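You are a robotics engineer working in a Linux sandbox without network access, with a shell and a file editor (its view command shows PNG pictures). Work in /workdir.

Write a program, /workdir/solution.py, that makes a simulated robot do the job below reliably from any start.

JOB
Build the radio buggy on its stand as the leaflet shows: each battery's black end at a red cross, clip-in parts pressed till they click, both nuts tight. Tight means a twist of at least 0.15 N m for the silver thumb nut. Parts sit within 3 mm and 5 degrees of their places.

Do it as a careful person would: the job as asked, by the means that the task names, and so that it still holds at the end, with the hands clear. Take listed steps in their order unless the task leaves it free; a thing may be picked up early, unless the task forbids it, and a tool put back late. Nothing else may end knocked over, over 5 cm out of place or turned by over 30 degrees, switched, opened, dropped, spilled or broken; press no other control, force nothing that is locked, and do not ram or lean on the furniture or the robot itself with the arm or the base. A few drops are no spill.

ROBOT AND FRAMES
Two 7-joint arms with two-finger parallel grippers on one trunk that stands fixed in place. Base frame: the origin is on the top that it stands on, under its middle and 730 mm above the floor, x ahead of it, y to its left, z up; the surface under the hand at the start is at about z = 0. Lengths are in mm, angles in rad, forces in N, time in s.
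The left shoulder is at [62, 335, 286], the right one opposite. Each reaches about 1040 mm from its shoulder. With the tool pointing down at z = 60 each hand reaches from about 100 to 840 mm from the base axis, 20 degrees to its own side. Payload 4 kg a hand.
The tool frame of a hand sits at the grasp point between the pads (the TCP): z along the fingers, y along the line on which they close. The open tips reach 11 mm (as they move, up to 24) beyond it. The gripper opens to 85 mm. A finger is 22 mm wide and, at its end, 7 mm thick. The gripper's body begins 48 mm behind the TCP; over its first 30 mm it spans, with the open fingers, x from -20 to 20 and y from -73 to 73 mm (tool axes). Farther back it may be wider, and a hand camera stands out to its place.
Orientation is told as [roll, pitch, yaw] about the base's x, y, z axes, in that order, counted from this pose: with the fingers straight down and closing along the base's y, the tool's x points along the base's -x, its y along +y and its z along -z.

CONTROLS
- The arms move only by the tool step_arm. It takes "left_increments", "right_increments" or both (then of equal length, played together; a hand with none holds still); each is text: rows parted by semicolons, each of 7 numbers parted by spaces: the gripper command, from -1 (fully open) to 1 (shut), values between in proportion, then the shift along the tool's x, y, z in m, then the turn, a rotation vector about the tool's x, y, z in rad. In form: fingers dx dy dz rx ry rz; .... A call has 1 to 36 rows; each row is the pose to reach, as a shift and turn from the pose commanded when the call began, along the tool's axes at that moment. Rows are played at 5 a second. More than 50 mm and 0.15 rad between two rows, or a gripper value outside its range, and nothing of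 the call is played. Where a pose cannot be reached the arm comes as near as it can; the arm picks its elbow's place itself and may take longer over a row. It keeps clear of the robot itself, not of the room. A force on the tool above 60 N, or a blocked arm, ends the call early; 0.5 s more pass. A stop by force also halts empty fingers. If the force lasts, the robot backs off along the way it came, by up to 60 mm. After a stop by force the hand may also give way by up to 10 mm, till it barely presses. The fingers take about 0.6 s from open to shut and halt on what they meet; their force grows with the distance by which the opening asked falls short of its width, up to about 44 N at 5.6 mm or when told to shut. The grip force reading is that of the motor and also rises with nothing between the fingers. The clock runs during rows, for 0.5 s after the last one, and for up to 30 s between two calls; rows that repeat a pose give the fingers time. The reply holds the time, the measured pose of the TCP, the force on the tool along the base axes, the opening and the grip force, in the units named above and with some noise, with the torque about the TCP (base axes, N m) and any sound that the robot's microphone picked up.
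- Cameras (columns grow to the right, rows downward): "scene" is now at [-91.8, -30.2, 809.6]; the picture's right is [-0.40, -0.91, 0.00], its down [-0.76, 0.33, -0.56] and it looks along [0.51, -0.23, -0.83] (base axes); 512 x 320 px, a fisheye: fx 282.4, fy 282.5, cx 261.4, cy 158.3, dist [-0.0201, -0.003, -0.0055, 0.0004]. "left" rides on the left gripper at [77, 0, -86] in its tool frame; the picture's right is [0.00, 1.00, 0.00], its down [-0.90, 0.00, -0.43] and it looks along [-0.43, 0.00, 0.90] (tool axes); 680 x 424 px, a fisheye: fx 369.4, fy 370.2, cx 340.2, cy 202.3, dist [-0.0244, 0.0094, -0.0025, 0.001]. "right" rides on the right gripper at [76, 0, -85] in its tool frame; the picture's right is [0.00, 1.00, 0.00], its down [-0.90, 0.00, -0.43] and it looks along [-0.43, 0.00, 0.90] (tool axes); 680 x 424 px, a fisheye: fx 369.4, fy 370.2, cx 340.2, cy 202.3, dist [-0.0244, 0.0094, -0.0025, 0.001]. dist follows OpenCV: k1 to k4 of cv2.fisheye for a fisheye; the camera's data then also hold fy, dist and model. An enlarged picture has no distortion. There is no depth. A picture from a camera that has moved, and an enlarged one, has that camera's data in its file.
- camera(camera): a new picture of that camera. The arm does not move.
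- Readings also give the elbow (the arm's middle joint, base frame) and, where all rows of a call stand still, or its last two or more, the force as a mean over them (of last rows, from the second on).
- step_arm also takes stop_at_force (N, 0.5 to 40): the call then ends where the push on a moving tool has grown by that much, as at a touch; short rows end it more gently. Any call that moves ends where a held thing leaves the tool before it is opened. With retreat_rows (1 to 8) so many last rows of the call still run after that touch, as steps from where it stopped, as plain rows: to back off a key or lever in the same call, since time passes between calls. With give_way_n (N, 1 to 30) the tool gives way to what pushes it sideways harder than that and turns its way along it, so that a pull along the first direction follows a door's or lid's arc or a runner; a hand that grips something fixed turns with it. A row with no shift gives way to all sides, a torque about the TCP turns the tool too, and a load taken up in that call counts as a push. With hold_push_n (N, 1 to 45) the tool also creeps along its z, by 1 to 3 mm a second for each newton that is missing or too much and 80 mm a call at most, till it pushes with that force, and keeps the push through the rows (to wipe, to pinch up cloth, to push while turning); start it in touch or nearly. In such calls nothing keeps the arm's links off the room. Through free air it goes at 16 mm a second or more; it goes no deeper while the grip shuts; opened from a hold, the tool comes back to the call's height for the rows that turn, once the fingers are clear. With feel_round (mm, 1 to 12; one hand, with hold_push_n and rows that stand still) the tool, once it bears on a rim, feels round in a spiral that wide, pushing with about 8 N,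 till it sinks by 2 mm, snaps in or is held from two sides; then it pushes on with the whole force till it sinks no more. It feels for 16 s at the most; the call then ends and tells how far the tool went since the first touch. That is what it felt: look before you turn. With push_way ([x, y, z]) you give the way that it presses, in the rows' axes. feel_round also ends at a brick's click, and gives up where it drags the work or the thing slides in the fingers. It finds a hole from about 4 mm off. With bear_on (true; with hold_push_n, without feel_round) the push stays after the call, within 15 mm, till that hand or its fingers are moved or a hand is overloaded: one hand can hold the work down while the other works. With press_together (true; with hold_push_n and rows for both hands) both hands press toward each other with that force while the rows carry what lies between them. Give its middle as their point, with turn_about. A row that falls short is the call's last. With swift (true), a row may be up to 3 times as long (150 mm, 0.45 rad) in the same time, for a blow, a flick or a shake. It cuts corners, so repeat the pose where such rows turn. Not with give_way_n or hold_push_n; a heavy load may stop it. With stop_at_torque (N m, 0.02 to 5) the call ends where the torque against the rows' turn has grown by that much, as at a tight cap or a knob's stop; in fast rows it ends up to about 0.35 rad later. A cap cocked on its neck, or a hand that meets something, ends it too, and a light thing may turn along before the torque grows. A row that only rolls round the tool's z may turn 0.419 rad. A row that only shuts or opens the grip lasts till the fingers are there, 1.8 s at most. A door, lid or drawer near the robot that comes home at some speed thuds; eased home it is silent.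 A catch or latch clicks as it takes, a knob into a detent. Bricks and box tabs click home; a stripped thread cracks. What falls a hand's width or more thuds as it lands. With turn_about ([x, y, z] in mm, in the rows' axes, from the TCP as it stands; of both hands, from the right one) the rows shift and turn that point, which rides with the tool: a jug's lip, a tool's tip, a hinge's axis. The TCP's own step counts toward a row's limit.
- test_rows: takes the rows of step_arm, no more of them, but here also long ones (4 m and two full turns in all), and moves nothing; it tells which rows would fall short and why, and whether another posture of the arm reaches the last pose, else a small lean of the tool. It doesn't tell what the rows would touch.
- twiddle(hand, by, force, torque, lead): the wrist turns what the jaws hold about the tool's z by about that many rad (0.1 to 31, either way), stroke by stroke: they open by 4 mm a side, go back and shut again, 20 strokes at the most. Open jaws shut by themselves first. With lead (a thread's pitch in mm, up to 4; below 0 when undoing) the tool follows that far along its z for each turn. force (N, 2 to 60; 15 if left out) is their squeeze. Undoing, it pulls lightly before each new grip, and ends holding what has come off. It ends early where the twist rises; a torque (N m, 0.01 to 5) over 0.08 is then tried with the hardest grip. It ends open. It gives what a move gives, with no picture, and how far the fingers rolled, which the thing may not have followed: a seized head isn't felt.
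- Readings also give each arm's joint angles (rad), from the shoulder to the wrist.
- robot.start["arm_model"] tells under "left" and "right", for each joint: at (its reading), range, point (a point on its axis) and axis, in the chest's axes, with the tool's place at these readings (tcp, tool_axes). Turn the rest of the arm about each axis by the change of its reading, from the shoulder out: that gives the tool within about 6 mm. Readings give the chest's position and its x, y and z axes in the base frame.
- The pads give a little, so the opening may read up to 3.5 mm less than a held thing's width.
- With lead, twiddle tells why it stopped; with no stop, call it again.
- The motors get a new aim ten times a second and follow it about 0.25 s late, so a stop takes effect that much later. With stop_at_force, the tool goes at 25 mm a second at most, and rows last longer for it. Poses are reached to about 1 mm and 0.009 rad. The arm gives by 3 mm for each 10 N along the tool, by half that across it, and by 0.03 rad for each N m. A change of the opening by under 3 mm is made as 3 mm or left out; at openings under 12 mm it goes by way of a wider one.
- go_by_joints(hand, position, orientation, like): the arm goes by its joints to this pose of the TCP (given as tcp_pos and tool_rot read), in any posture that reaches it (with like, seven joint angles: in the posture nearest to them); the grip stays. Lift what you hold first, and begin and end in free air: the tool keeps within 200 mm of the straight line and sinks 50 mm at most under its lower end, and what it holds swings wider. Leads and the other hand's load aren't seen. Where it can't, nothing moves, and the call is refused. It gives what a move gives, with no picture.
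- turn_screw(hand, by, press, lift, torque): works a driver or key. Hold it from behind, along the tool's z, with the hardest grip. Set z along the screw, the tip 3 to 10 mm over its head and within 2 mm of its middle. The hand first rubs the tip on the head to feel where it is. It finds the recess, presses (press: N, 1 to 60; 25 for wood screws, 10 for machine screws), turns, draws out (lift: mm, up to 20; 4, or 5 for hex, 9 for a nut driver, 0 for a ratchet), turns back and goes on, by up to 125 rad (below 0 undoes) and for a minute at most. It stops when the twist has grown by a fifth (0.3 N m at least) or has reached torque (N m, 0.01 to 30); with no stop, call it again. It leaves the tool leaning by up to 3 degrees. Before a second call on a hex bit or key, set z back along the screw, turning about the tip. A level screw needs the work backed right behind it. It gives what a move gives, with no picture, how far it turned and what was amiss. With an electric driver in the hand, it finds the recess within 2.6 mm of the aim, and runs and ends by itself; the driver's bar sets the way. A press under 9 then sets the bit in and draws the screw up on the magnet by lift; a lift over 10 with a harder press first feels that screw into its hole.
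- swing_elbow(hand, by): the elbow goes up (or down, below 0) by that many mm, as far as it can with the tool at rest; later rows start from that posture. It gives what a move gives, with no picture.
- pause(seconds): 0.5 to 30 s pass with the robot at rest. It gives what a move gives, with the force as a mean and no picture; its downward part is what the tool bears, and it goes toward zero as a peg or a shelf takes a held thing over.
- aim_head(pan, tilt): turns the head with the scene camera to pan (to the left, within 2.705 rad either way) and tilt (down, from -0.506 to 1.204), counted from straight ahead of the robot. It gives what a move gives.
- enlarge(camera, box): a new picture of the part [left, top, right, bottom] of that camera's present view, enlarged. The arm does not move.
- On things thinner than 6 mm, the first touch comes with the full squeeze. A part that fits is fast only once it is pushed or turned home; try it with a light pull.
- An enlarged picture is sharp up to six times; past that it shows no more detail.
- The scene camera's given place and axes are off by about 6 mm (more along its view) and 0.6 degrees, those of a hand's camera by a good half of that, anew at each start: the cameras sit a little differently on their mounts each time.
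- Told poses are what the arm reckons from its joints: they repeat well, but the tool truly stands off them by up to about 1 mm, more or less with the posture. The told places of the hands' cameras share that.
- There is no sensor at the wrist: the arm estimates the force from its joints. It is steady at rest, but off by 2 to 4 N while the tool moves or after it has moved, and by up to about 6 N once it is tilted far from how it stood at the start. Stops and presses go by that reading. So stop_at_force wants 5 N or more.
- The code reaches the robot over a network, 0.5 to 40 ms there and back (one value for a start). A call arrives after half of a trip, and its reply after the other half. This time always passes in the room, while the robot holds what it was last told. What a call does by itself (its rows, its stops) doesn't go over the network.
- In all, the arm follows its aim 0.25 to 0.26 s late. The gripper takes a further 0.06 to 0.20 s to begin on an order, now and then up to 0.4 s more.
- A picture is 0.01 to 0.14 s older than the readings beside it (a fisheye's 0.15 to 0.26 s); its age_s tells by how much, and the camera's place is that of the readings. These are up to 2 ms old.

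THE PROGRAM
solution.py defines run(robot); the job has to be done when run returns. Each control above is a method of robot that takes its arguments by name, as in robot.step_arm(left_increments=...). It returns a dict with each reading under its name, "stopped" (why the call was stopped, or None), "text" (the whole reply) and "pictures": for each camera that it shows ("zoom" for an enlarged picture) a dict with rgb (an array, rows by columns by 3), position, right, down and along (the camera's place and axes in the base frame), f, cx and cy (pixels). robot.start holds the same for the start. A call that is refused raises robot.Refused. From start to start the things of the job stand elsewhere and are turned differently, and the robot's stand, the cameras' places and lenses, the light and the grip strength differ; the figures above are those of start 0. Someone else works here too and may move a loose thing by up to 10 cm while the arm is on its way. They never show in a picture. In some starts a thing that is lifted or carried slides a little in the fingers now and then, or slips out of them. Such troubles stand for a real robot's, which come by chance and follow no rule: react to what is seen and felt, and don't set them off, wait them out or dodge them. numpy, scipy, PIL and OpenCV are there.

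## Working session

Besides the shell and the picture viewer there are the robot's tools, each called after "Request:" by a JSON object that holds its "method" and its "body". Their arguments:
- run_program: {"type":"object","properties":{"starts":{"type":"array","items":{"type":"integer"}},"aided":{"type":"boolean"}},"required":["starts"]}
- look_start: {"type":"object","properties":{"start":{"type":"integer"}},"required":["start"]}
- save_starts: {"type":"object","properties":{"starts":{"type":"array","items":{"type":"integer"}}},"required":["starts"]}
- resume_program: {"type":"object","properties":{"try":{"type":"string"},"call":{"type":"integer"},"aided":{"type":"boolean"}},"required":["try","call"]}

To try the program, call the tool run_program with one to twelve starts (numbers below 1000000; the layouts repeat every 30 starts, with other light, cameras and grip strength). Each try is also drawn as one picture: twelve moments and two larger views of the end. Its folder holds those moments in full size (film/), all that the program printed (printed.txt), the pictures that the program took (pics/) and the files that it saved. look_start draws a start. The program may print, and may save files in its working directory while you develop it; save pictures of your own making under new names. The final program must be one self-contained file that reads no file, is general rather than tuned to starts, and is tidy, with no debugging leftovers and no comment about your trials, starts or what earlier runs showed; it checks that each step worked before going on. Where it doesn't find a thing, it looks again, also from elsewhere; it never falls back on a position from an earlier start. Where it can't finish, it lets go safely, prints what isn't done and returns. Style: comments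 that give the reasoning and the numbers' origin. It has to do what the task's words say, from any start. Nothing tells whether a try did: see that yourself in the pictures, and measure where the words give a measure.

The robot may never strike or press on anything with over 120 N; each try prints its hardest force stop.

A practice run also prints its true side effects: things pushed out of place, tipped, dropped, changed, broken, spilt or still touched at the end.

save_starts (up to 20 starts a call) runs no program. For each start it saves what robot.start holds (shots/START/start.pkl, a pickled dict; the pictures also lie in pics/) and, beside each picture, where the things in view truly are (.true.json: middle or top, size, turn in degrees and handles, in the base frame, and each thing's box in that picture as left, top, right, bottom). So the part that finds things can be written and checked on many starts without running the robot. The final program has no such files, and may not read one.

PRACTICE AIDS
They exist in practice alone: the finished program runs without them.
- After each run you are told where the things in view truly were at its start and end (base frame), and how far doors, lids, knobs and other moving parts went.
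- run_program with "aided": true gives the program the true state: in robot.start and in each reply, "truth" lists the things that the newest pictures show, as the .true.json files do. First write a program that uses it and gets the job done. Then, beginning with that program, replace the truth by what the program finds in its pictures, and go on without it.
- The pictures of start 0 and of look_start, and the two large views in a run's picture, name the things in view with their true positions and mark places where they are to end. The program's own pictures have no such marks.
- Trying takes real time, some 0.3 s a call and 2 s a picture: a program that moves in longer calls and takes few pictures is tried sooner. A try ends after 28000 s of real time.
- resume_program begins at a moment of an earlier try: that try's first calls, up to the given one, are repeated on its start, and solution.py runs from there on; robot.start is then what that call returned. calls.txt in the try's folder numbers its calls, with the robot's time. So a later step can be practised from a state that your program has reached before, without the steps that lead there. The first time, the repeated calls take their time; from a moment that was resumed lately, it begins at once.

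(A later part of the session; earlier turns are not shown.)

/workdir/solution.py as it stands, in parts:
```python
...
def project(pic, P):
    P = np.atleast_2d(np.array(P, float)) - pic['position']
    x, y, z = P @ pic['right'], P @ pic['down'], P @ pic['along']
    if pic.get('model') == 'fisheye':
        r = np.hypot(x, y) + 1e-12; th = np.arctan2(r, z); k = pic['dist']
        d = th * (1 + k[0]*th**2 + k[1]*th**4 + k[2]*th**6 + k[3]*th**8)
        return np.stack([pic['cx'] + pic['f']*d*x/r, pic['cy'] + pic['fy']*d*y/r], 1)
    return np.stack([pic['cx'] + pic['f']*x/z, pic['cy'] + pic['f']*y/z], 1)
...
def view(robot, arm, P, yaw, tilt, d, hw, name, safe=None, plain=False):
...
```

View /workdir/view/a.png

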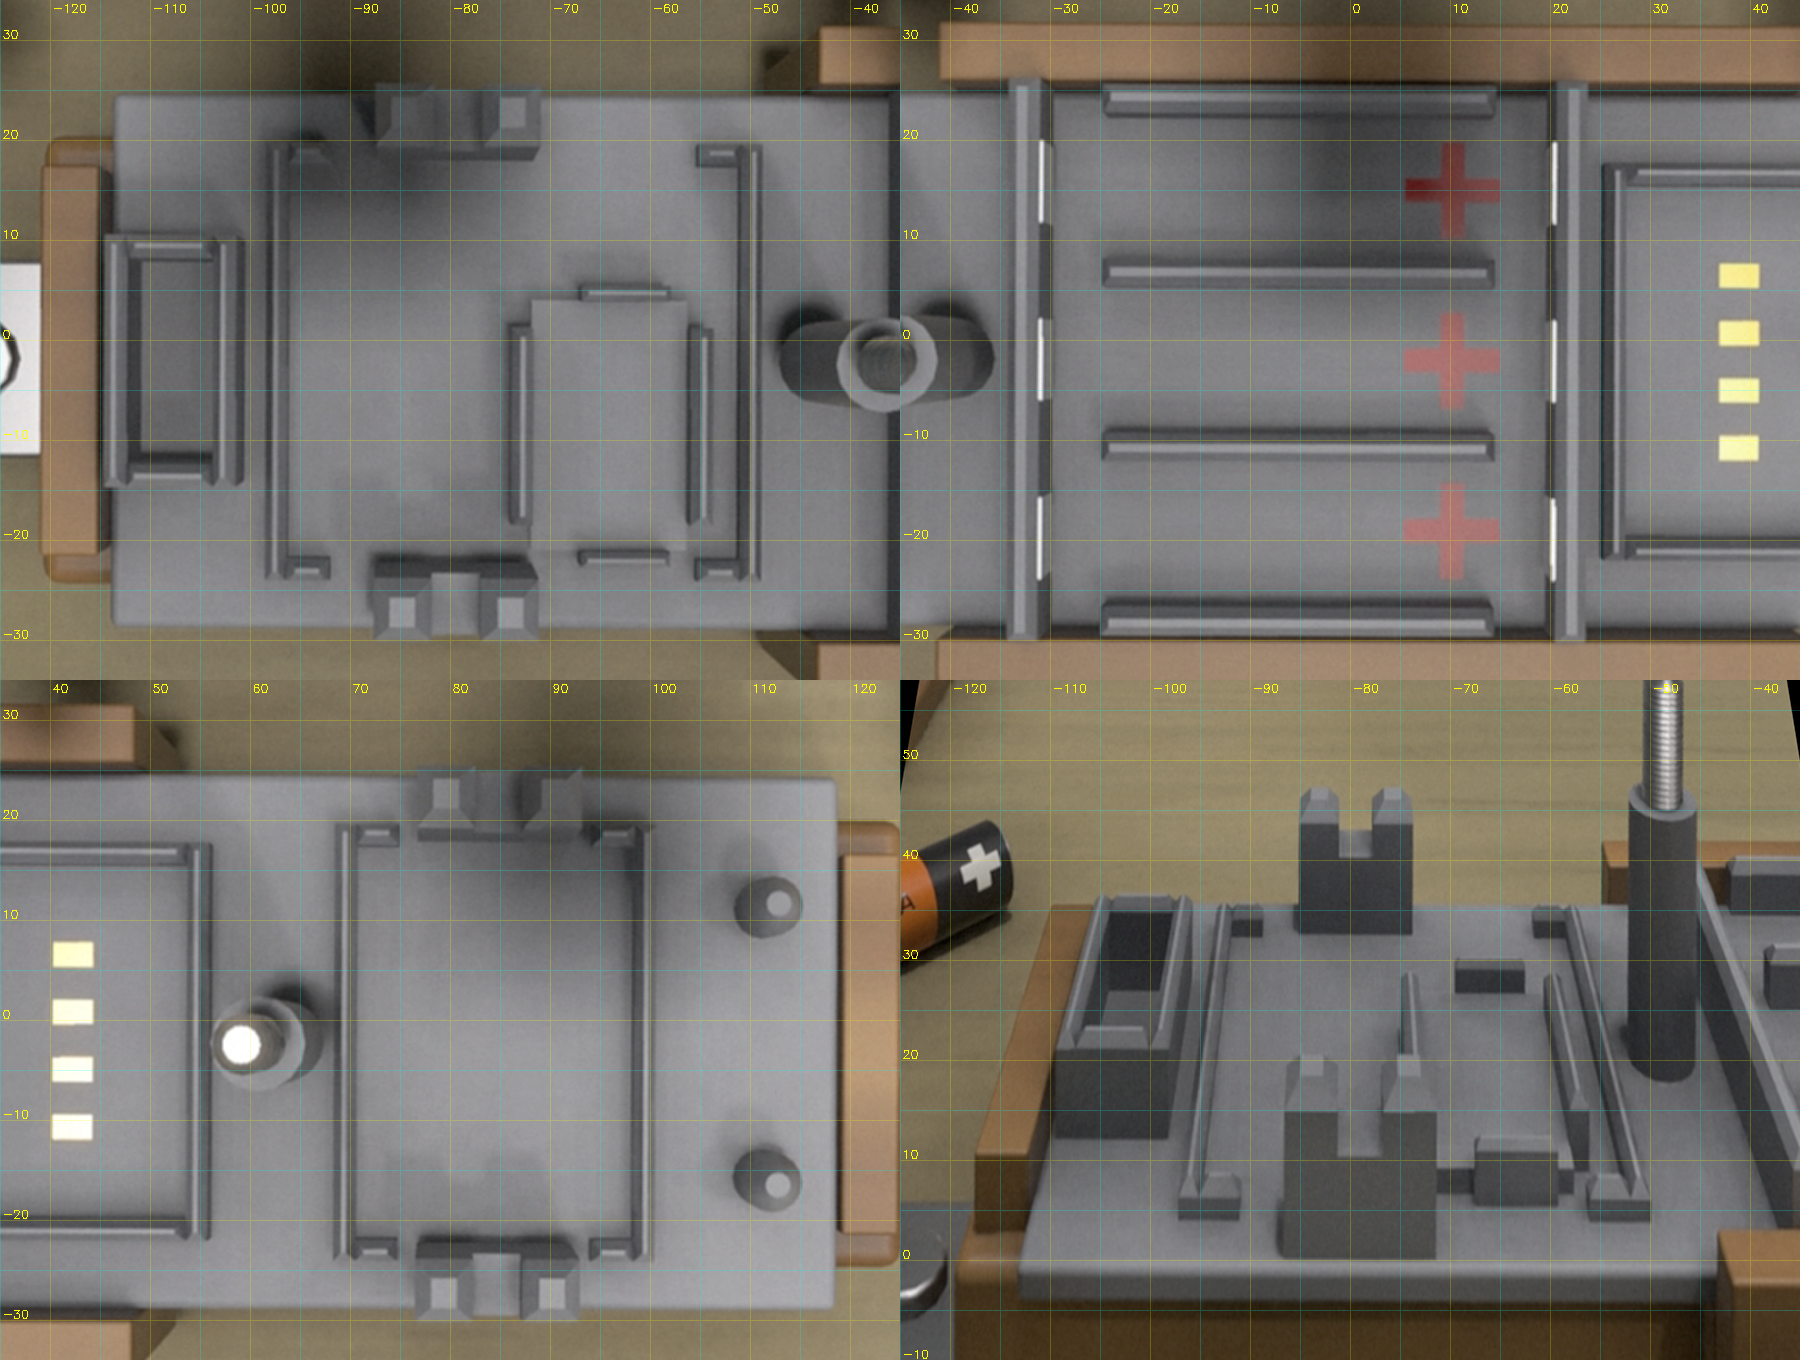

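View /workdir/view/b.png

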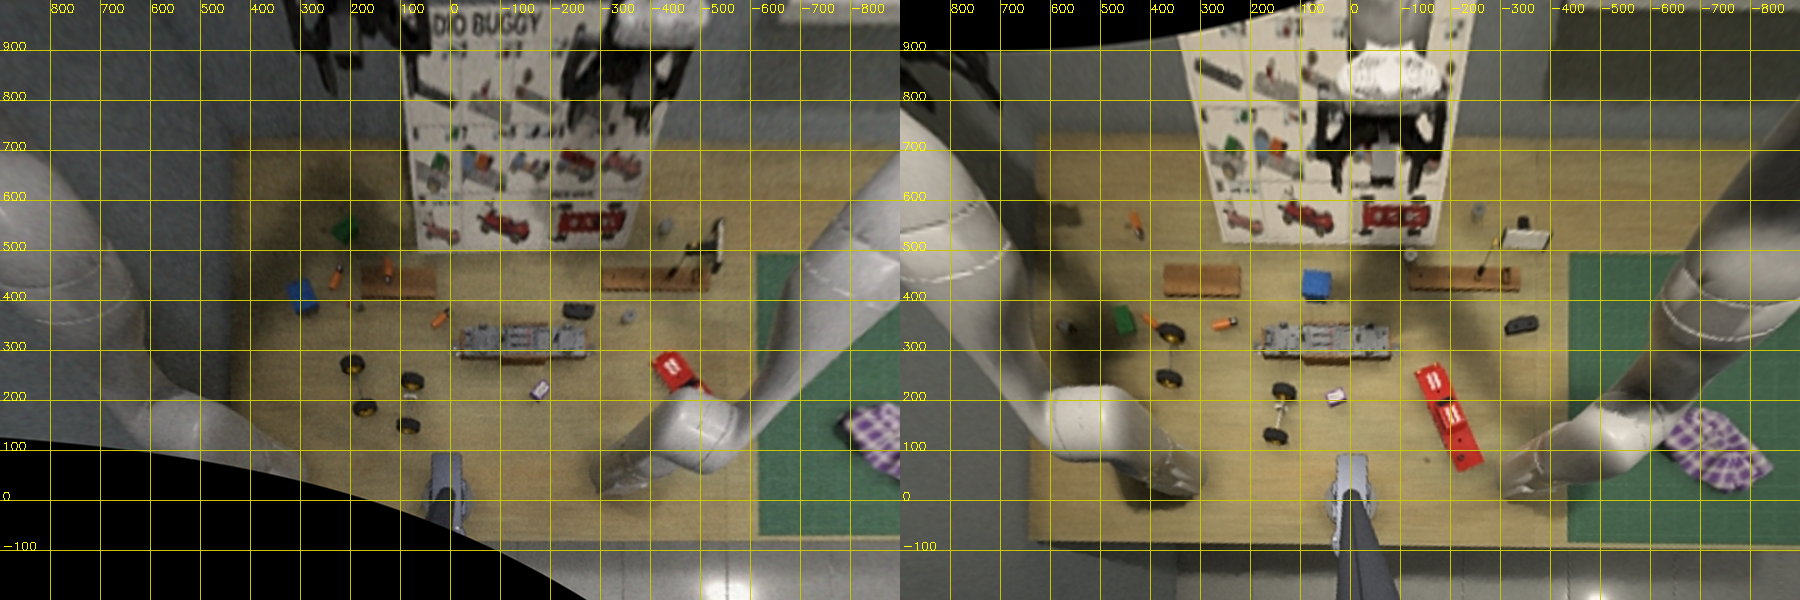

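```bash
cd /workdir; mkdir -p src
cat > src/a_geom.py <<'E'
import itertools
import time

import cv2
import numpy as np
from scipy.spatial import ConvexHull
from scipy.spatial.transform import Rotation

X, Y, Z = np.eye(3)


# ---------------------------------------------------------------- geometry (mm, rad)

def unit(v):
    v = np.asarray(v, float)
    return v / (np.linalg.norm(v, axis=-1, keepdims=True) + 1e-12)


def turn(vector):
    """The 4 x 4 pose that turns by a rotation vector."""
    T = np.eye(4)
    T[:3, :3] = cv2.Rodrigues(np.asarray(vector, float))[0]
    return T


def shift(x, y=None, z=None):
    T = np.eye(4)
    T[:3, 3] = x if y is None else (x, y, z)
    return T


def frame(x_axis, y_axis, z_axis, origin):
    T = shift(origin)
    T[:3, :3] = np.column_stack([x_axis, y_axis, z_axis])
    return T


def inv(T):
    out = np.eye(4)
    out[:3, :3] = T[:3, :3].T
    out[:3, 3] = -T[:3, :3].T @ T[:3, 3]
    return out


def carry(T, points):
    return np.asarray(points, float) @ T[:3, :3].T + T[:3, 3]


def rotvec(T):
    return Rotation.from_matrix(T[:3, :3]).as_rotvec()


def nudged(T, twist):
    """T shifted by twist[:3] and turned by twist[3:] about its own origin, both in the outer axes."""
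    out = T.copy()
    out[:3, :3] = turn(twist[3:])[:3, :3] @ T[:3, :3]
    out[:3, 3] += twist[:3]
    return out


def between(A, B, share):
    """The pose that lies this share of the way from A to B."""
    return nudged(A, share * np.r_[B[:3, 3] - A[:3, 3], rotvec(B @ inv(A))])


def apart(A, B):
    """Distance and angle between two poses."""
    return np.linalg.norm(A[:3, 3] - B[:3, 3]), np.linalg.norm(rotvec(B @ inv(A)))


def box(xs, ys, zs, paint, bevel=None):
    """A block. bevel = (height, inset in x, inset in y) draws its top in, like the chassis' lead-ins."""
    if bevel is None:
        return np.array(list(itertools.product(xs, ys, zs)), float), paint
    h, dx, dy = bevel
    (x0, x1), (y0, y1) = sorted(xs), sorted(ys)
    lower = itertools.product(xs, ys, (zs[0], zs[1] - h))
    upper = itertools.product((x0 + dx, x1 - dx), (y0 + dy, y1 - dy), zs[1:])
    return np.array([*lower, *upper], float), paint


def prism(axis, outline, span, paint):
    """An outline, given in the two other coordinates, drawn out along an axis (0, 1 or 2)."""
    return np.array([np.insert(np.array(p, float), axis, s) for s in span for p in outline]), paint


def lathe(axis, profile, paint, at=(0, 0), sides=24):
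    """A round piece from (place along the axis, radius) pairs."""
    angles = np.arange(sides) * 2 * np.pi / sides
    # Corners lie a little outside the circle and flats as much inside it.
    ring = np.c_[np.cos(angles), np.sin(angles)] * 2 / (1 + np.cos(np.pi / sides))
    return np.vstack([np.insert(ring * r + at, axis, s, axis=1) for s, r in profile]), paint


def moved(T, pieces):
    return [(carry(T, corners), paint) for corners, paint in pieces]


class Solid:
    """A union of convex, painted pieces, for ray casting, clearance tests and edge prediction."""

    def __init__(self, pieces):
        self.pieces = pieces
        self.corners = np.vstack([corners for corners, _ in pieces])
        self.paints = np.array([PAINTS.index(paint) for _, paint in pieces])
        planes, self.first, ends, sides, owner = [], [], [], [], []
        base = 0
        for k, (corners, _) in enumerate(pieces):
            hull = ConvexHull(corners)
            self.first.append(sum(map(len, planes)))
            _, once = np.unique(hull.equations.round(4) + 0.0, axis=0, return_index=True)
            planes.append(hull.equations[once])
            normals = hull.equations[:, :3]
            for a, (triangle, neighbours) in enumerate(zip(hull.simplices, hull.neighbors)):
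                for opposite, b in enumerate(neighbours):
                    if a < b and normals[a] @ normals[b] < 0.99999:
                        ends.append(base + np.delete(triangle, opposite))
                        sides.append((normals[a], normals[b]))
                        owner.append(k)
            base += len(corners)
        self.planes = np.vstack(planes).astype(np.float32)
        self.ends, self.sides, self.owner = np.array(ends), np.array(sides), np.array(owner)
        # Facets of round pieces meet at under 25 degrees and show no line between them.
        self.creased = (self.sides[:, 0] * self.sides[:, 1]).sum(1) < np.cos(0.45)
        self.low, self.high = self.corners.min(0), self.corners.max(0)
        self.middle = (self.low + self.high) / 2
        self.radius = np.linalg.norm(self.corners - self.middle, axis=1).max()

    def cast(self, origin, rays):
        """For each ray, how many of its lengths away it enters the solid (inf if never), and the paint there."""
        closing = rays.astype(np.float32) @ self.planes[:, :3].T
        closing[np.abs(closing) < 1e-7] = 1e-7
        reach = -(self.planes[:, :3] @ origin.astype(np.float32) + self.planes[:, 3]) / closing
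        enter = np.maximum.reduceat(np.where(closing < 0, reach, 0), self.first, axis=1)
        leave = np.minimum.reduceat(np.where(closing > 0, reach, np.inf), self.first, axis=1)
        enter[enter >= leave] = np.inf
        return enter.min(1), self.paints[enter.argmin(1)]

    def clearance(self, points):
        """A lower bound on each point's distance from the solid; negative inside it."""
        out = np.maximum(self.low - points, points - self.high).max(1)
        near = out < 25
        if near.any():
            heights = points[near].astype(np.float32) @ self.planes[:, :3].T + self.planes[:, 3]
            out[near] = np.maximum(out[near], np.maximum.reduceat(heights, self.first, axis=1).min(1))
        return out

    def along_edges(self, chosen, spacing):
        """Evenly spaced samples on the chosen edges: the edge and the share of its length."""
        lengths = np.linalg.norm(np.diff(self.corners[self.ends[chosen]], axis=1)[:, 0], axis=1)
        total = np.cumsum(lengths)
        marks = np.arange(spacing / 2, total[-1], spacing)
        k = np.searchsorted(total, marks)
        return chosen[k], 1 - (total[k] - marks) / lengths[k]


class Thing:
    """A solid at a pose."""

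    def __init__(self, solid, pose, name=''):
        self.solid, self.pose, self.name = solid, pose, name

    @property
    def middle(self):
        return carry(self.pose, self.solid.middle)

    def cast(self, origin, rays):
        back = inv(self.pose)
        return self.solid.cast(carry(back, origin), rays @ back[:3, :3].T)

    def clearance(self, points):
        return self.solid.clearance(carry(inv(self.pose), points))
E
cat > src/c_vision.py <<'E'


# ---------------------------------------------------------------- fitting models to pictures

class View:
    """An enlarged picture (so a plain pinhole one) with the pose of its camera."""

    def __init__(self, picture, mount=None):
        self.rgb = picture['rgb']
        right, along = unit(picture['right']), unit(picture['along'])
        right = unit(right - along * (right @ along))
        self.told = frame(right, np.cross(along, right), along, picture['position'])
        self.told_f = picture['f']
        # Pixel centres are at whole numbers here, at halves in the camera's data.
        self.centre = np.array([picture['cx'], picture['cy']]) - 0.5
        self.mount = Mount() if mount is None else mount
        self.size = np.array(self.rgb.shape[1::-1])
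        # In logarithms, light level and colour cast drop out of every difference.
        self.log = np.log(cv2.GaussianBlur(self.rgb.astype(np.float32), (0, 0), 0.9) + 6)

    @property
    def pose(self):
        return self.told @ self.mount.offset

    @property
    def f(self):
        return self.told_f * self.mount.lens

    def pixels(self, points):
        local = carry(inv(self.pose), points)
        return self.centre + self.f * local[..., :2] / np.maximum(local[..., 2:], 1)

    def rays(self, pixels):
        """Rays through pixels, of unit depth."""
        flat = (np.asarray(pixels, float) - self.centre) / self.f
        return np.concatenate([flat, np.ones_like(flat[..., :1])], -1) @ self.pose[:3, :3].T

    def on_level(self, pixels, z):
        rays, origin = self.rays(pixels), self.pose[:3, 3]
        return origin + rays * (z - origin[2]) / np.minimum(rays[..., 2:], -1e-3)

    def sees(self, pixels, border=0):
        return ((pixels >= border) & (pixels <= self.size - 1 - border)).all(-1)

    def cast(self, things, pixels):
        """Depth and paint of the nearest of the things at each pixel; the table where there is none."""
        rays, origin = self.rays(pixels), self.pose[:3, 3]
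        depth, paint = np.full(len(rays), np.inf), np.full(len(rays), PAINTS.index('table'))
        for thing in things:
            off = np.linalg.norm(np.cross(unit(rays), thing.middle - origin), axis=1)
            near = np.flatnonzero(off < thing.solid.radius)
            if len(near):
                reach, its_paint = thing.cast(origin, rays[near])
                closer = reach < depth[near]
                depth[near[closer]], paint[near[closer]] = reach[closer], its_paint[closer]
        return depth, paint


class Mount:
    """How a camera truly sits relative to its told pose, and its true focal length over the told one."""

    def __init__(self):
        self.offset, self.lens = np.eye(4), 1.0


def sample(image, pixels):
    pixels = pixels.astype(np.float32)
    return cv2.remap(image, pixels[..., 0], pixels[..., 1], cv2.INTER_LINEAR, borderMode=cv2.BORDER_REPLICATE)


def stress_hue(steps):
    """Log colour steps with the change of hue stressed: shadows and shading change only brightness."""
    grey = steps.mean(-1, keepdims=True)
    return (grey + 2.5 * (steps - grey)) / np.sqrt(3)


class Edges:
    """Points on the visible edges of a thing, each with the picture's edges that lie near it.

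    Offsets are in mm at the point's distance, along the edge's normal in the picture.
    """

    def __init__(self, view, thing, others, reach, count=400):
        solid, eye = thing.solid, view.pose[:3, 3]
        ends = solid.corners[solid.ends]
        facing = np.einsum('esk,ek->es', solid.sides, carry(inv(thing.pose), eye) - ends[:, 0]) > 0
        drawn = (facing[:, 0] != facing[:, 1]) | (facing.all(1) & solid.creased)
        at = view.pixels(carry(thing.pose, ends))
        drawn &= ((at.max(1) > 0) & (at.min(1) < view.size)).all(1)
        drawn = np.flatnonzero(drawn)
        self.count = 0
        if not len(drawn):
            return
        length = np.linalg.norm(ends[drawn, 1] - ends[drawn, 0], axis=1).sum()
        edge, share = solid.along_edges(drawn, max(0.5, length / (2 * count)))
        direction = unit(ends[edge, 1] - ends[edge, 0]) @ thing.pose[:3, :3].T
        points = carry(thing.pose, ends[edge, 0] + share[:, None] * (ends[edge, 1] - ends[edge, 0]))
        pixels = view.pixels(points)
        tangent = view.pixels(points + direction) - pixels
        depth = (points - eye) @ view.pose[:3, 2]
        scale = view.f / np.maximum(depth, 1)
        keep = np.flatnonzero(view.sees(pixels, 4) & (depth > 20) & (np.linalg.norm(tangent, axis=1) > 0.25 * scale))
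        scene = [thing, *others]
        keep = keep[view.cast(scene, pixels[keep])[0] > depth[keep] - 0.4]
        self.count = len(keep)
        if not self.count:
            return
        self.edge, self.share, self.points = edge[keep], share[keep], points[keep]
        self.pixels, tangent, scale = pixels[keep], unit(tangent[keep]), scale[keep, None]
        self.normal = tangent[:, ::-1] * (1, -1)
        # How the offset changes when the point moves, and when the focal length does.
        flat = (self.pixels - view.centre) / view.f
        spread = (self.normal * flat).sum(1)
        self.slope = np.c_[self.normal, -spread] @ view.pose[:3, :3].T
        self.lens_slope = spread * depth[keep]
        before, after = (view.cast(scene, self.pixels + side * 0.25 * scale * self.normal)[1] for side in (-1, 1))
        self.paints = np.c_[before, after]
        self._find_steps(view, tangent, scale, reach)

    def _find_steps(self, view, tangent, scale, reach):
        half = int(np.clip(reach * np.median(scale), 3, 60)) + 2
        across = np.arange(-half, half + 1)[None, :, None] * self.normal[:, None]
        profile = np.mean([sample(view.log, self.pixels[:, None] + across + t * tangent[:, None])
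                           for t in (-3, -1.5, 0, 1.5, 3)], axis=0)
        steps = stress_hue(profile[:, 2:] - profile[:, :-2])
        strength = np.linalg.norm(steps, axis=2)
        # Between two paints the step must go the way that their colours lead one to expect.
        before, after = self.paints.T
        expected = stress_hue(LOG_COLOURS[after] - LOG_COLOURS[before])
        self.telling = (np.linalg.norm(expected, axis=1) > 0.35) & ~SHINY[before] & ~SHINY[after]
        agreeing = np.einsum('nsk,nk->ns', steps, unit(expected)).clip(0)
        strength = np.where(self.telling[:, None], agreeing ** 2 / (strength + 1e-6) + 0.1 * strength, strength)
        left, here, right = strength[:, :-2], strength[:, 1:-1], strength[:, 2:]
        peaks = np.where((here > left) & (here >= right), here, 0)
        best = np.argsort(-peaks, axis=1)[:, :8]
        left, here, right, peaks = (np.take_along_axis(a, best, 1) for a in (left, here, right, peaks))
        fine = (0.5 * (left - right) / np.minimum(left - 2 * here + right, -1e-6)).clip(-0.5, 0.5)
        self.offsets = (best - (half - 2) + fine) / scale
        # Grain and wood texture make steps of up to about 0.03; real edges 0.1 and more.
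        self.trust = peaks ** 2 / (peaks ** 2 + 0.06 ** 2) * (0.5 + 0.5 * peaks / (peaks.max(1, keepdims=True) + 1e-6))
        self.trust *= np.where(before != after, 1, 0.6)[:, None]
        self.pixel_size = 1 / scale[:, 0]

    def match(self, predicted, blur):
        """Each point's likely offset and the weight it deserves, if it lies near the predicted offset."""
        blur = np.maximum(blur, 0.7 * self.pixel_size)[:, None]
        odds = self.trust * np.exp(-0.5 * ((self.offsets - predicted[:, None]) / blur) ** 2)
        total = odds.sum(1)
        return (odds * self.offsets).sum(1) / (total + 1e-9), total / (total + 0.15)

    def pose_slopes(self, origin):
        return np.c_[self.slope, np.cross(self.points - origin, self.slope)]

    def mount_slopes(self, view):
        slopes = -self.pose_slopes(view.pose[:3, 3])
        axes = view.pose[:3, :3]
        return np.c_[slopes[:, :3] @ axes, slopes[:, 3:] @ axes, self.lens_slope]

    def support(self):
        """The share of the points between two paints that have a clear edge of the picture on them."""
        blur = np.maximum(0.4, 1.2 * self.pixel_size)[:, None]
        found = (self.trust * np.exp(-0.5 * (self.offsets / blur) ** 2)).max(1).clip(0, 0.6) / 0.6
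        weight = np.where(self.paints[:, 0] != self.paints[:, 1], 1, 0.25)
        return found @ weight / weight.sum()


def solve_edges(terms, stiffness, pull, reach):
    """The step in the unknowns that best lays the models' edges on the pictures' edges.

    terms: (Edges, slopes of their offsets by the unknowns). The prior, a stiffness matrix, draws the
    step towards pull. Matching starts as wide as the reach and narrows, so that no single wrong edge decides.
    """
    step = np.zeros(len(pull))
    for blur in np.geomspace(reach / 2, min(0.2, reach / 2), 10):
        normal, side = stiffness.copy(), stiffness @ pull
        for edges, slopes in terms:
            offsets, weights = edges.match(slopes @ step, blur)
            # Errors along one edge go together, so a view counts like some 40 points of 0.15 mm each.
            weights = weights * min(1, 40 / edges.count) / 0.15 ** 2
            normal += slopes.T @ (slopes * weights[:, None])
            side += slopes.T @ (weights * offsets)
        step = np.linalg.solve(normal, side)
    return step


def fit(views, thing, others, doubt, reaches=(3, 1.2, 0.6), axes=None):
    """Refines the thing's pose; returns how well the pictures' edges support it, from 0 to 1.

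    doubt: how far the pose may be off, three shifts and three turns along the given axes (the base's by default).
    others: what else is in sight, one list for each view.
    """
    start = thing.pose
    basis = np.kron(np.eye(2), np.eye(3) if axes is None else axes[:3, :3])
    stiffness = basis @ np.diag(np.asarray(doubt, float) ** -2) @ basis.T
    for reach in (*reaches, None):
        found = [Edges(view, thing, rest, reach or 1) for view, rest in zip(views, others)]
        found = [edges for edges in found if edges.count > 10]
        if not found:
            return 0.0
        if reach is None:
            return float(np.mean([edges.support() for edges in found]))
        pull = np.r_[start[:3, 3] - thing.pose[:3, 3], rotvec(start @ inv(thing.pose))]
        terms = [(edges, edges.pose_slopes(thing.pose[:3, 3])) for edges in found]
        thing.pose = nudged(thing.pose, solve_edges(terms, stiffness, pull, reach))
E
cat > src/b_models.py <<'E'


# ---------------------------------------------------------------- what the things look like

# Typical colours under the room's light.
COLOURS = {
    'table': (150, 135, 95), 'wood': (160, 110, 72), 'grey': (125, 125, 130), 'blue': (42, 72, 140),
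    'green': (48, 118, 62), 'purple': (85, 42, 125), 'red': (180, 40, 40), 'orange': (195, 100, 32),
    'yellow': (170, 125, 28), 'black': (38, 38, 42), 'white': (210, 205, 195), 'steel': (165, 165, 165),
    'brass': (190, 150, 60), 'hole': (45, 42, 36), 'mirror': (140, 130, 100), 'finger': (40, 40, 38),
}
PAINTS = list(COLOURS)
LOG_COLOURS = np.log(np.array(list(COLOURS.values()), float) + 6)
# These may show any brightness and take on the colour of what is near them.
SHINY = np.isin(PAINTS, ('steel', 'brass', 'hole', 'mirror'))
E
cat > tools/meas.py <<'E'
import sys, json, glob, pickle
import numpy as np, cv2
np.set_printoptions(suppress=True, precision=2, linewidth=200)
exec(''.join(open('/workdir/src/'+f).read() for f in ('a_geom.py','b_models.py','c_vision.py')))
def load(f, mount=None):
    p=json.load(open(f[:-4]+'.json')); p['rgb']=cv2.imread(f)[...,::-1].copy()
    v=View(p,mount); v.name=f; v.meta=p; return v
def overlay(view, things, gain=1.0, s=1, others=()):
    im=np.clip(255*(view.rgb[...,::-1]/255.*gain)**0.75,0,255).astype('uint8')
    im=cv2.resize(im,None,fx=s,fy=s,interpolation=cv2.INTER_CUBIC)
    for t in things:
        e=Edges(view,t,[o for o in [*things,*others] if o is not t],1,count=1500)
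        if not e.count: continue
        m,w=e.match(np.zeros(e.count),0.3)
        for p,ww in zip(e.pixels,w):
            x,y=np.round((p+0.5)*s-0.5).astype(int)
            if 0<=y<im.shape[0] and 0<=x<im.shape[1]: im[y,x]=(0,255,0) if ww>0.5 else (255,0,255)
    return im
def sheet(ims, cols, out='/workdir/view/a.png', sc=1):
    ims=[cv2.resize(i,None,fx=sc,fy=sc,interpolation=cv2.INTER_AREA) if sc!=1 else i for i in ims]
    h=max(i.shape[0] for i in ims); w=max(i.shape[1] for i in ims)
    M=np.zeros((h*((len(ims)+cols-1)//cols),w*cols,3),'uint8')
    for k,i in enumerate(ims): M[(k//cols)*h:(k//cols)*h+i.shape[0],(k%cols)*w:(k%cols)*w+i.shape[1]]=i
    cv2.imwrite(out,M)
def bundle(items, mounts=(), reaches=(3,1.5,1,0.6,0.6), psig=1.0, vsig=0.0, lens=0.01, verbose=True):
    """items: list of dict(build, params, pose, views, doubt); fits params, poses, mounts (+ per view shift)"""
    for it in items: it.setdefault('p0',dict(it['params'])); it.setdefault('pose0',it['pose'].copy())
    views=list({id(v):v for it in items for v in it['views']}.values())
    for v in views: v.told0=getattr(v,'told0',v.told.copy())
    for rnd,reach in enumerate(reaches):
        n=7*len(mounts)+3*len(views); idx=[]
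        for it in items: idx.append(n); n+=6+len(it['params'])
        sig=np.ones(n); pull=np.zeros(n); terms=[]
        for k,m in enumerate(mounts):
            sig[7*k:7*k+7]=[5,5,8,.01,.01,.01,lens]; pull[7*k:7*k+7]=-np.r_[m.offset[:3,3],rotvec(m.offset),m.lens-1]
        for k,v in enumerate(views):
            o=7*len(mounts)+3*k; sig[o:o+3]=max(vsig,1e-3); pull[o:o+3]=v.told0[:3,3]-v.told[:3,3]
        for it,i in zip(items,idx):
            P=it['params']; solid=Solid(it['build'](**P)); th=Thing(solid,it['pose']); it['thing']=th
            dV=[np.vstack([c for c,_ in it['build'](**{**P,k:P[k]+1e-3})])-solid.corners for k in P]
            sig[i:i+6]=it['doubt']; pull[i:i+6]=np.r_[it['pose0'][:3,3]-th.pose[:3,3],rotvec(it['pose0']@inv(th.pose))]
            sig[i+6:i+6+len(P)]=psig if reach<=1.6 else 1e-3; pull[i+6:i+6+len(P)]=[it['p0'][k]-P[k] for k in P]
            for v in it['views']:
                e=Edges(v,th,it.get('others',[]),reach,count=1200)
                if e.count<10: continue
                J=np.zeros((e.count,n)); J[:,i:i+6]=e.pose_slopes(th.pose[:3,3])
                for k,m in enumerate(mounts):
                    if v.mount is m: J[:,7*k:7*k+7]=e.mount_slopes(v)
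                o=7*len(mounts)+3*views.index(v); J[:,o:o+3]=-e.slope
                a=solid.ends[e.edge]
                for k,d in enumerate(dV):
                    dx=(d[a[:,0]]*(1-e.share[:,None])+d[a[:,1]]*e.share[:,None])@th.pose[:3,:3].T/1e-3
                    J[:,i+6+k]=(dx*e.slope).sum(1)
                terms.append((e,J))
        st=solve_edges(terms,np.diag(sig**-2.)/10,pull,reach)
        for k,m in enumerate(mounts):
            d=st[7*k:7*k+7]; m.offset=m.offset@shift(d[:3])@turn(d[3:6]); m.lens*=1+d[6]
        for k,v in enumerate(views):
            o=7*len(mounts)+3*k; v.told[:3,3]+=st[o:o+3]
        for it,i in zip(items,idx):
            it['pose']=nudged(it['pose'],st[i:i+6]); it['params']={k:v+st[i+6+j] for j,(k,v) in enumerate(it['params'].items())}
            it['thing']=Thing(Solid(it['build'](**it['params'])),it['pose'])
    if verbose:
        for m in mounts: print('mount',m.offset[:3,3],np.degrees(rotvec(m.offset)),round(m.lens,4))
        print('support',np.array([e.support() for e,_ in terms]))
        if vsig: print('view shifts',np.array([v.told[:3,3]-v.told0[:3,3] for v in views]).T)
        for it in items:
            print('pose',it['pose'][:3,3],Rotation.from_matrix(it['pose'][:3,:3]).as_euler('xyz',degrees=True))
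            print(', '.join('%s=%.2f'%kv for kv in it['params'].items()))
E
cat > tools/m_ch.py <<'E'
exec(open('/workdir/tools/meas.py').read())
P=dict(L=118,W=28,th=4,ra=-82,fa=82,bw=8,by0=21.5,by1=27.5,slot=2.4,seat=11,bh=18,bb=3,bi=1.4,rp=-42,fp=59,pr=4.5,ph=34,sr=2.5,sh=48,
 w0=-36.5,w0i=-33.5,w1i=19.5,w1=22.5,wh=13,d0=-27,d1=13,pitch=18,dt=1.5,dh=6,cx=9,gx=39,gp=6,
 r0=24.5,r1=54,ry=20.8,rt=2,rh=4,c0=-101,c1=-49.5,cy=23,k0=66,k1=100,ch=4,ct=2,m0=-73.3,m1=-57.5,my0=-19.7,my1=6.6,mz=3,mh=7,
 s0=-117,s1=-103.5,sy=12.8,st=2.3,sz=14,bx=110,by=14.4,br=3.4,pz=8,x0=-46,x1=46,xy0=28.3,xy1=34,xz=3)
def build(**k):
    g=type('P',(),k); o=[box((-g.L,g.L),(-g.W,g.W),(-g.th,0),'grey')]
    for s in (-1,1):
        for a in (g.ra,g.fa):
            o.append(box((a-g.bw,a+g.bw),(s*g.by0,s*g.by1),(0,g.seat),'grey'))
            for t in (-1,1): o.append(box((a+t*g.slot,a+t*g.bw),(s*g.by0,s*g.by1),(0,g.bh),'grey',(g.bb,g.bi,g.bi)))
        for y in (0.5,1.5): o.append(box((g.d0,g.d1),(s*y*g.pitch-g.dt,s*y*g.pitch+g.dt),(0,g.dh),'grey',(1.5,1,1)))
        for y in (0.5,1.5): o.append(box((g.gx-2,g.gx+2),(s*y*g.gp-1.25,s*y*g.gp+1.25),(0,0.2),'brass'))
        o.append(box((g.r0,g.r1),(s*g.ry,s*(g.ry-g.rt)),(0,g.rh),'grey',(1.2,.7,.7)))
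        o.append(box((g.s0,g.s1),(s*g.sy,s*(g.sy-g.st)),(0,g.sz),'grey',(1.5,.8,.8)))
        o.append(lathe(2,[(0,g.br),(g.pz-3,g.br),(g.pz,1.3)],'grey',(g.bx,s*g.by),16))
        o.append(box((g.x0,g.x1),(s*g.xy0,s*g.xy1),(-32,g.xz),'wood'))
        for a,b in ((g.c0+2,g.c0+6),(g.c1-2,g.c1-6),(g.k0+2,g.k0+6),(g.k1-2,g.k1-6)): o.append(box((a,b),(s*g.cy,s*(g.cy-g.ct)),(0,g.ch),'grey',(1.2,.7,.7)))
    for p in (g.rp,g.fp):
        o.append(lathe(2,[(0,g.pr),(g.ph,g.pr)],'grey',(p,0),16)); o.append(lathe(2,[(g.ph,g.sr),(g.sh-1,g.sr),(g.sh,g.sr-0.8)],'steel',(p,0),16))
    for a,b in ((g.w0,g.w0i),(g.w1i,g.w1)): o.append(box((a,b),(-g.W,g.W),(0,g.wh),'grey',(1.5,1,0.1)))
    for y in (-1,0,1):
        o.append(box((g.cx-5,g.cx+5),(y*g.pitch-1.2,y*g.pitch+1.2),(0,0.15),'red')); o.append(box((g.cx-1.2,g.cx+1.2),(y*g.pitch-5,y*g.pitch+5),(0,0.15),'red'))
    for a,b in ((g.r0,g.r0+g.rt),(g.r1,g.r1-g.rt)): o.append(box((a,b),(-g.ry,g.ry),(0,g.rh),'grey',(1.2,.7,.7)))
    for a,b in ((g.s0,g.s0+g.st),(g.s1,g.s1-g.st)): o.append(box((a,b),(-g.sy,g.sy),(0,g.sz),'grey',(1.5,.8,.8)))
    for a,b in ((g.c0,g.c0+g.ct),(g.c1,g.c1-g.ct),(g.k0,g.k0+g.ct),(g.k1,g.k1-g.ct)): o.append(box((a,b),(-g.cy,g.cy),(0,g.ch),'grey',(1.2,.7,.7)))
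    o.append(box((g.m0,g.m1),(g.my0,g.my1),(0,g.mz),'grey'))
    my=(g.my0+g.my1)/2; mx=(g.m0+g.m1)/2
    for a,b in ((g.m0,g.m0-2),(g.m1,g.m1+2)): o.append(box((a,b),(my-10.5,my+10.5),(0,g.mh),'grey',(1.2,.7,.7)))
    for a,b in ((g.my0,g.my0-1.5),(g.my1,g.my1+1.5)): o.append(box((mx-4.7,mx+4.7),(a,b),(0,g.mh),'grey',(1.2,.5,.5)))
    return o
if __name__=='__main__':
    m=Mount(); m.offset=shift(-1.8,-2.2,-10)@turn([0,0,0.007])
    V=[load(f,m) for f in sorted(glob.glob('runs/005_start0/ch??.png'))]
    it=dict(build=build,params=P,pose=shift(310,-150,32)@turn(-Z*np.pi/2),views=V[:3],doubt=[.01,.01,.01,1e-4,1e-4,.01])
    bundle([it],[m],reaches=(6,4,2))
    it['views']=V; it['doubt']=[1,1,1,1e-3,1e-3,.01]
    bundle([it],[m],reaches=(6,4,3,2,1.5,1,1,0.6,0.6))
    sheet([overlay(V[k],[it['thing']]) for k in (0,1,2,3,7,17)],3)
E
time python3 tools/m_ch.py
```

```text
mount [10.66  1.53 -7.67] [-0.17 -2.31  0.24] 0.9943
support [0.64 0.65 0.63]
pose [ 310. -150.   32.] [ -0.    -0.   -90.06]
L=118.00, W=28.00, th=4.00, ra=-82.00, fa=82.00, bw=8.00, by0=21.50, by1=27.50, slot=2.40, seat=11.00, bh=18.00, bb=3.00, bi=1.40, rp=-42.00, fp=59.00, pr=4.50, ph=34.00, sr=2.50, sh=48.00, w0=-36.50, w0i=-33.50, w1i=19.50, w1=22.50, wh=13.00, d0=-27.00, d1=13.00, pitch=18.00, dt=1.50, dh=6.00, cx=9.00, gx=39.00, gp=6.00, r0=24.50, r1=54.00, ry=20.80, rt=2.00, rh=4.00, c0=-101.00, c1=-49.50, cy=23.00, k0=66.00, k1=100.00, ch=4.00, ct=2.00, m0=-73.30, m1=-57.50, my0=-19.70, my1=6.60, mz=3.00, mh=7.00, s0=-117.00, s1=-103.50, sy=12.80, st=2.30, sz=14.00, bx=110.00, by=14.40, br=3.40, pz=8.00, x0=-46.00, x1=46.00, xy0=28.30, xy1=34.00, xz=3.00
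mount [  4.4    1.97 -10.1 ] [ 0.28 -0.38  0.16] 1.0014
support [0.81 0.88 0.85 0.82 0.83 0.81 0.88 0.72 0.51 0.76 0.8  0.79 0.78 0.85 0.78 0.81]
pose [ 308.76 -149.79   32.26] [ -0.27  -0.03 -90.05]
L=117.91, W=27.93, th=3.36, ra=-81.86, fa=81.83, bw=7.98, by0=21.03, by1=27.01, slot=2.38, seat=11.19, bh=18.13, bb=2.52, bi=1.53, rp=-43.86, fp=58.07, pr=4.10, ph=31.95, sr=2.39, sh=47.80, w0=-36.85, w0i=-33.74, w1i=19.06, w1=22.22, wh=11.95, d0=-28.03, d1=11.95, pitch=17.75, dt=1.50, dh=7.41, cx=7.94, gx=37.89, gp=5.98, r0=23.55, r1=52.17, ry=20.55, rt=1.25, rh=4.30, c0=-101.32, c1=-50.38, cy=22.25, k0=64.94, k1=98.97, ch=3.57, ct=1.79, m0=-74.05, m1=-58.02, my0=-19.34, my1=6.25, mz=2.92, mh=5.87, s0=-116.99, s1=-103.86, sy=12.45, st=2.33, sz=12.12, bx=110.05, by=14.07, br=3.07, pz=8.55, x0=-44.92, x1=44.83, xy0=28.39, xy1=34.43, xz=4.80
real	0m10.442s
user	0m19.293s
sys	0m0.473s
```

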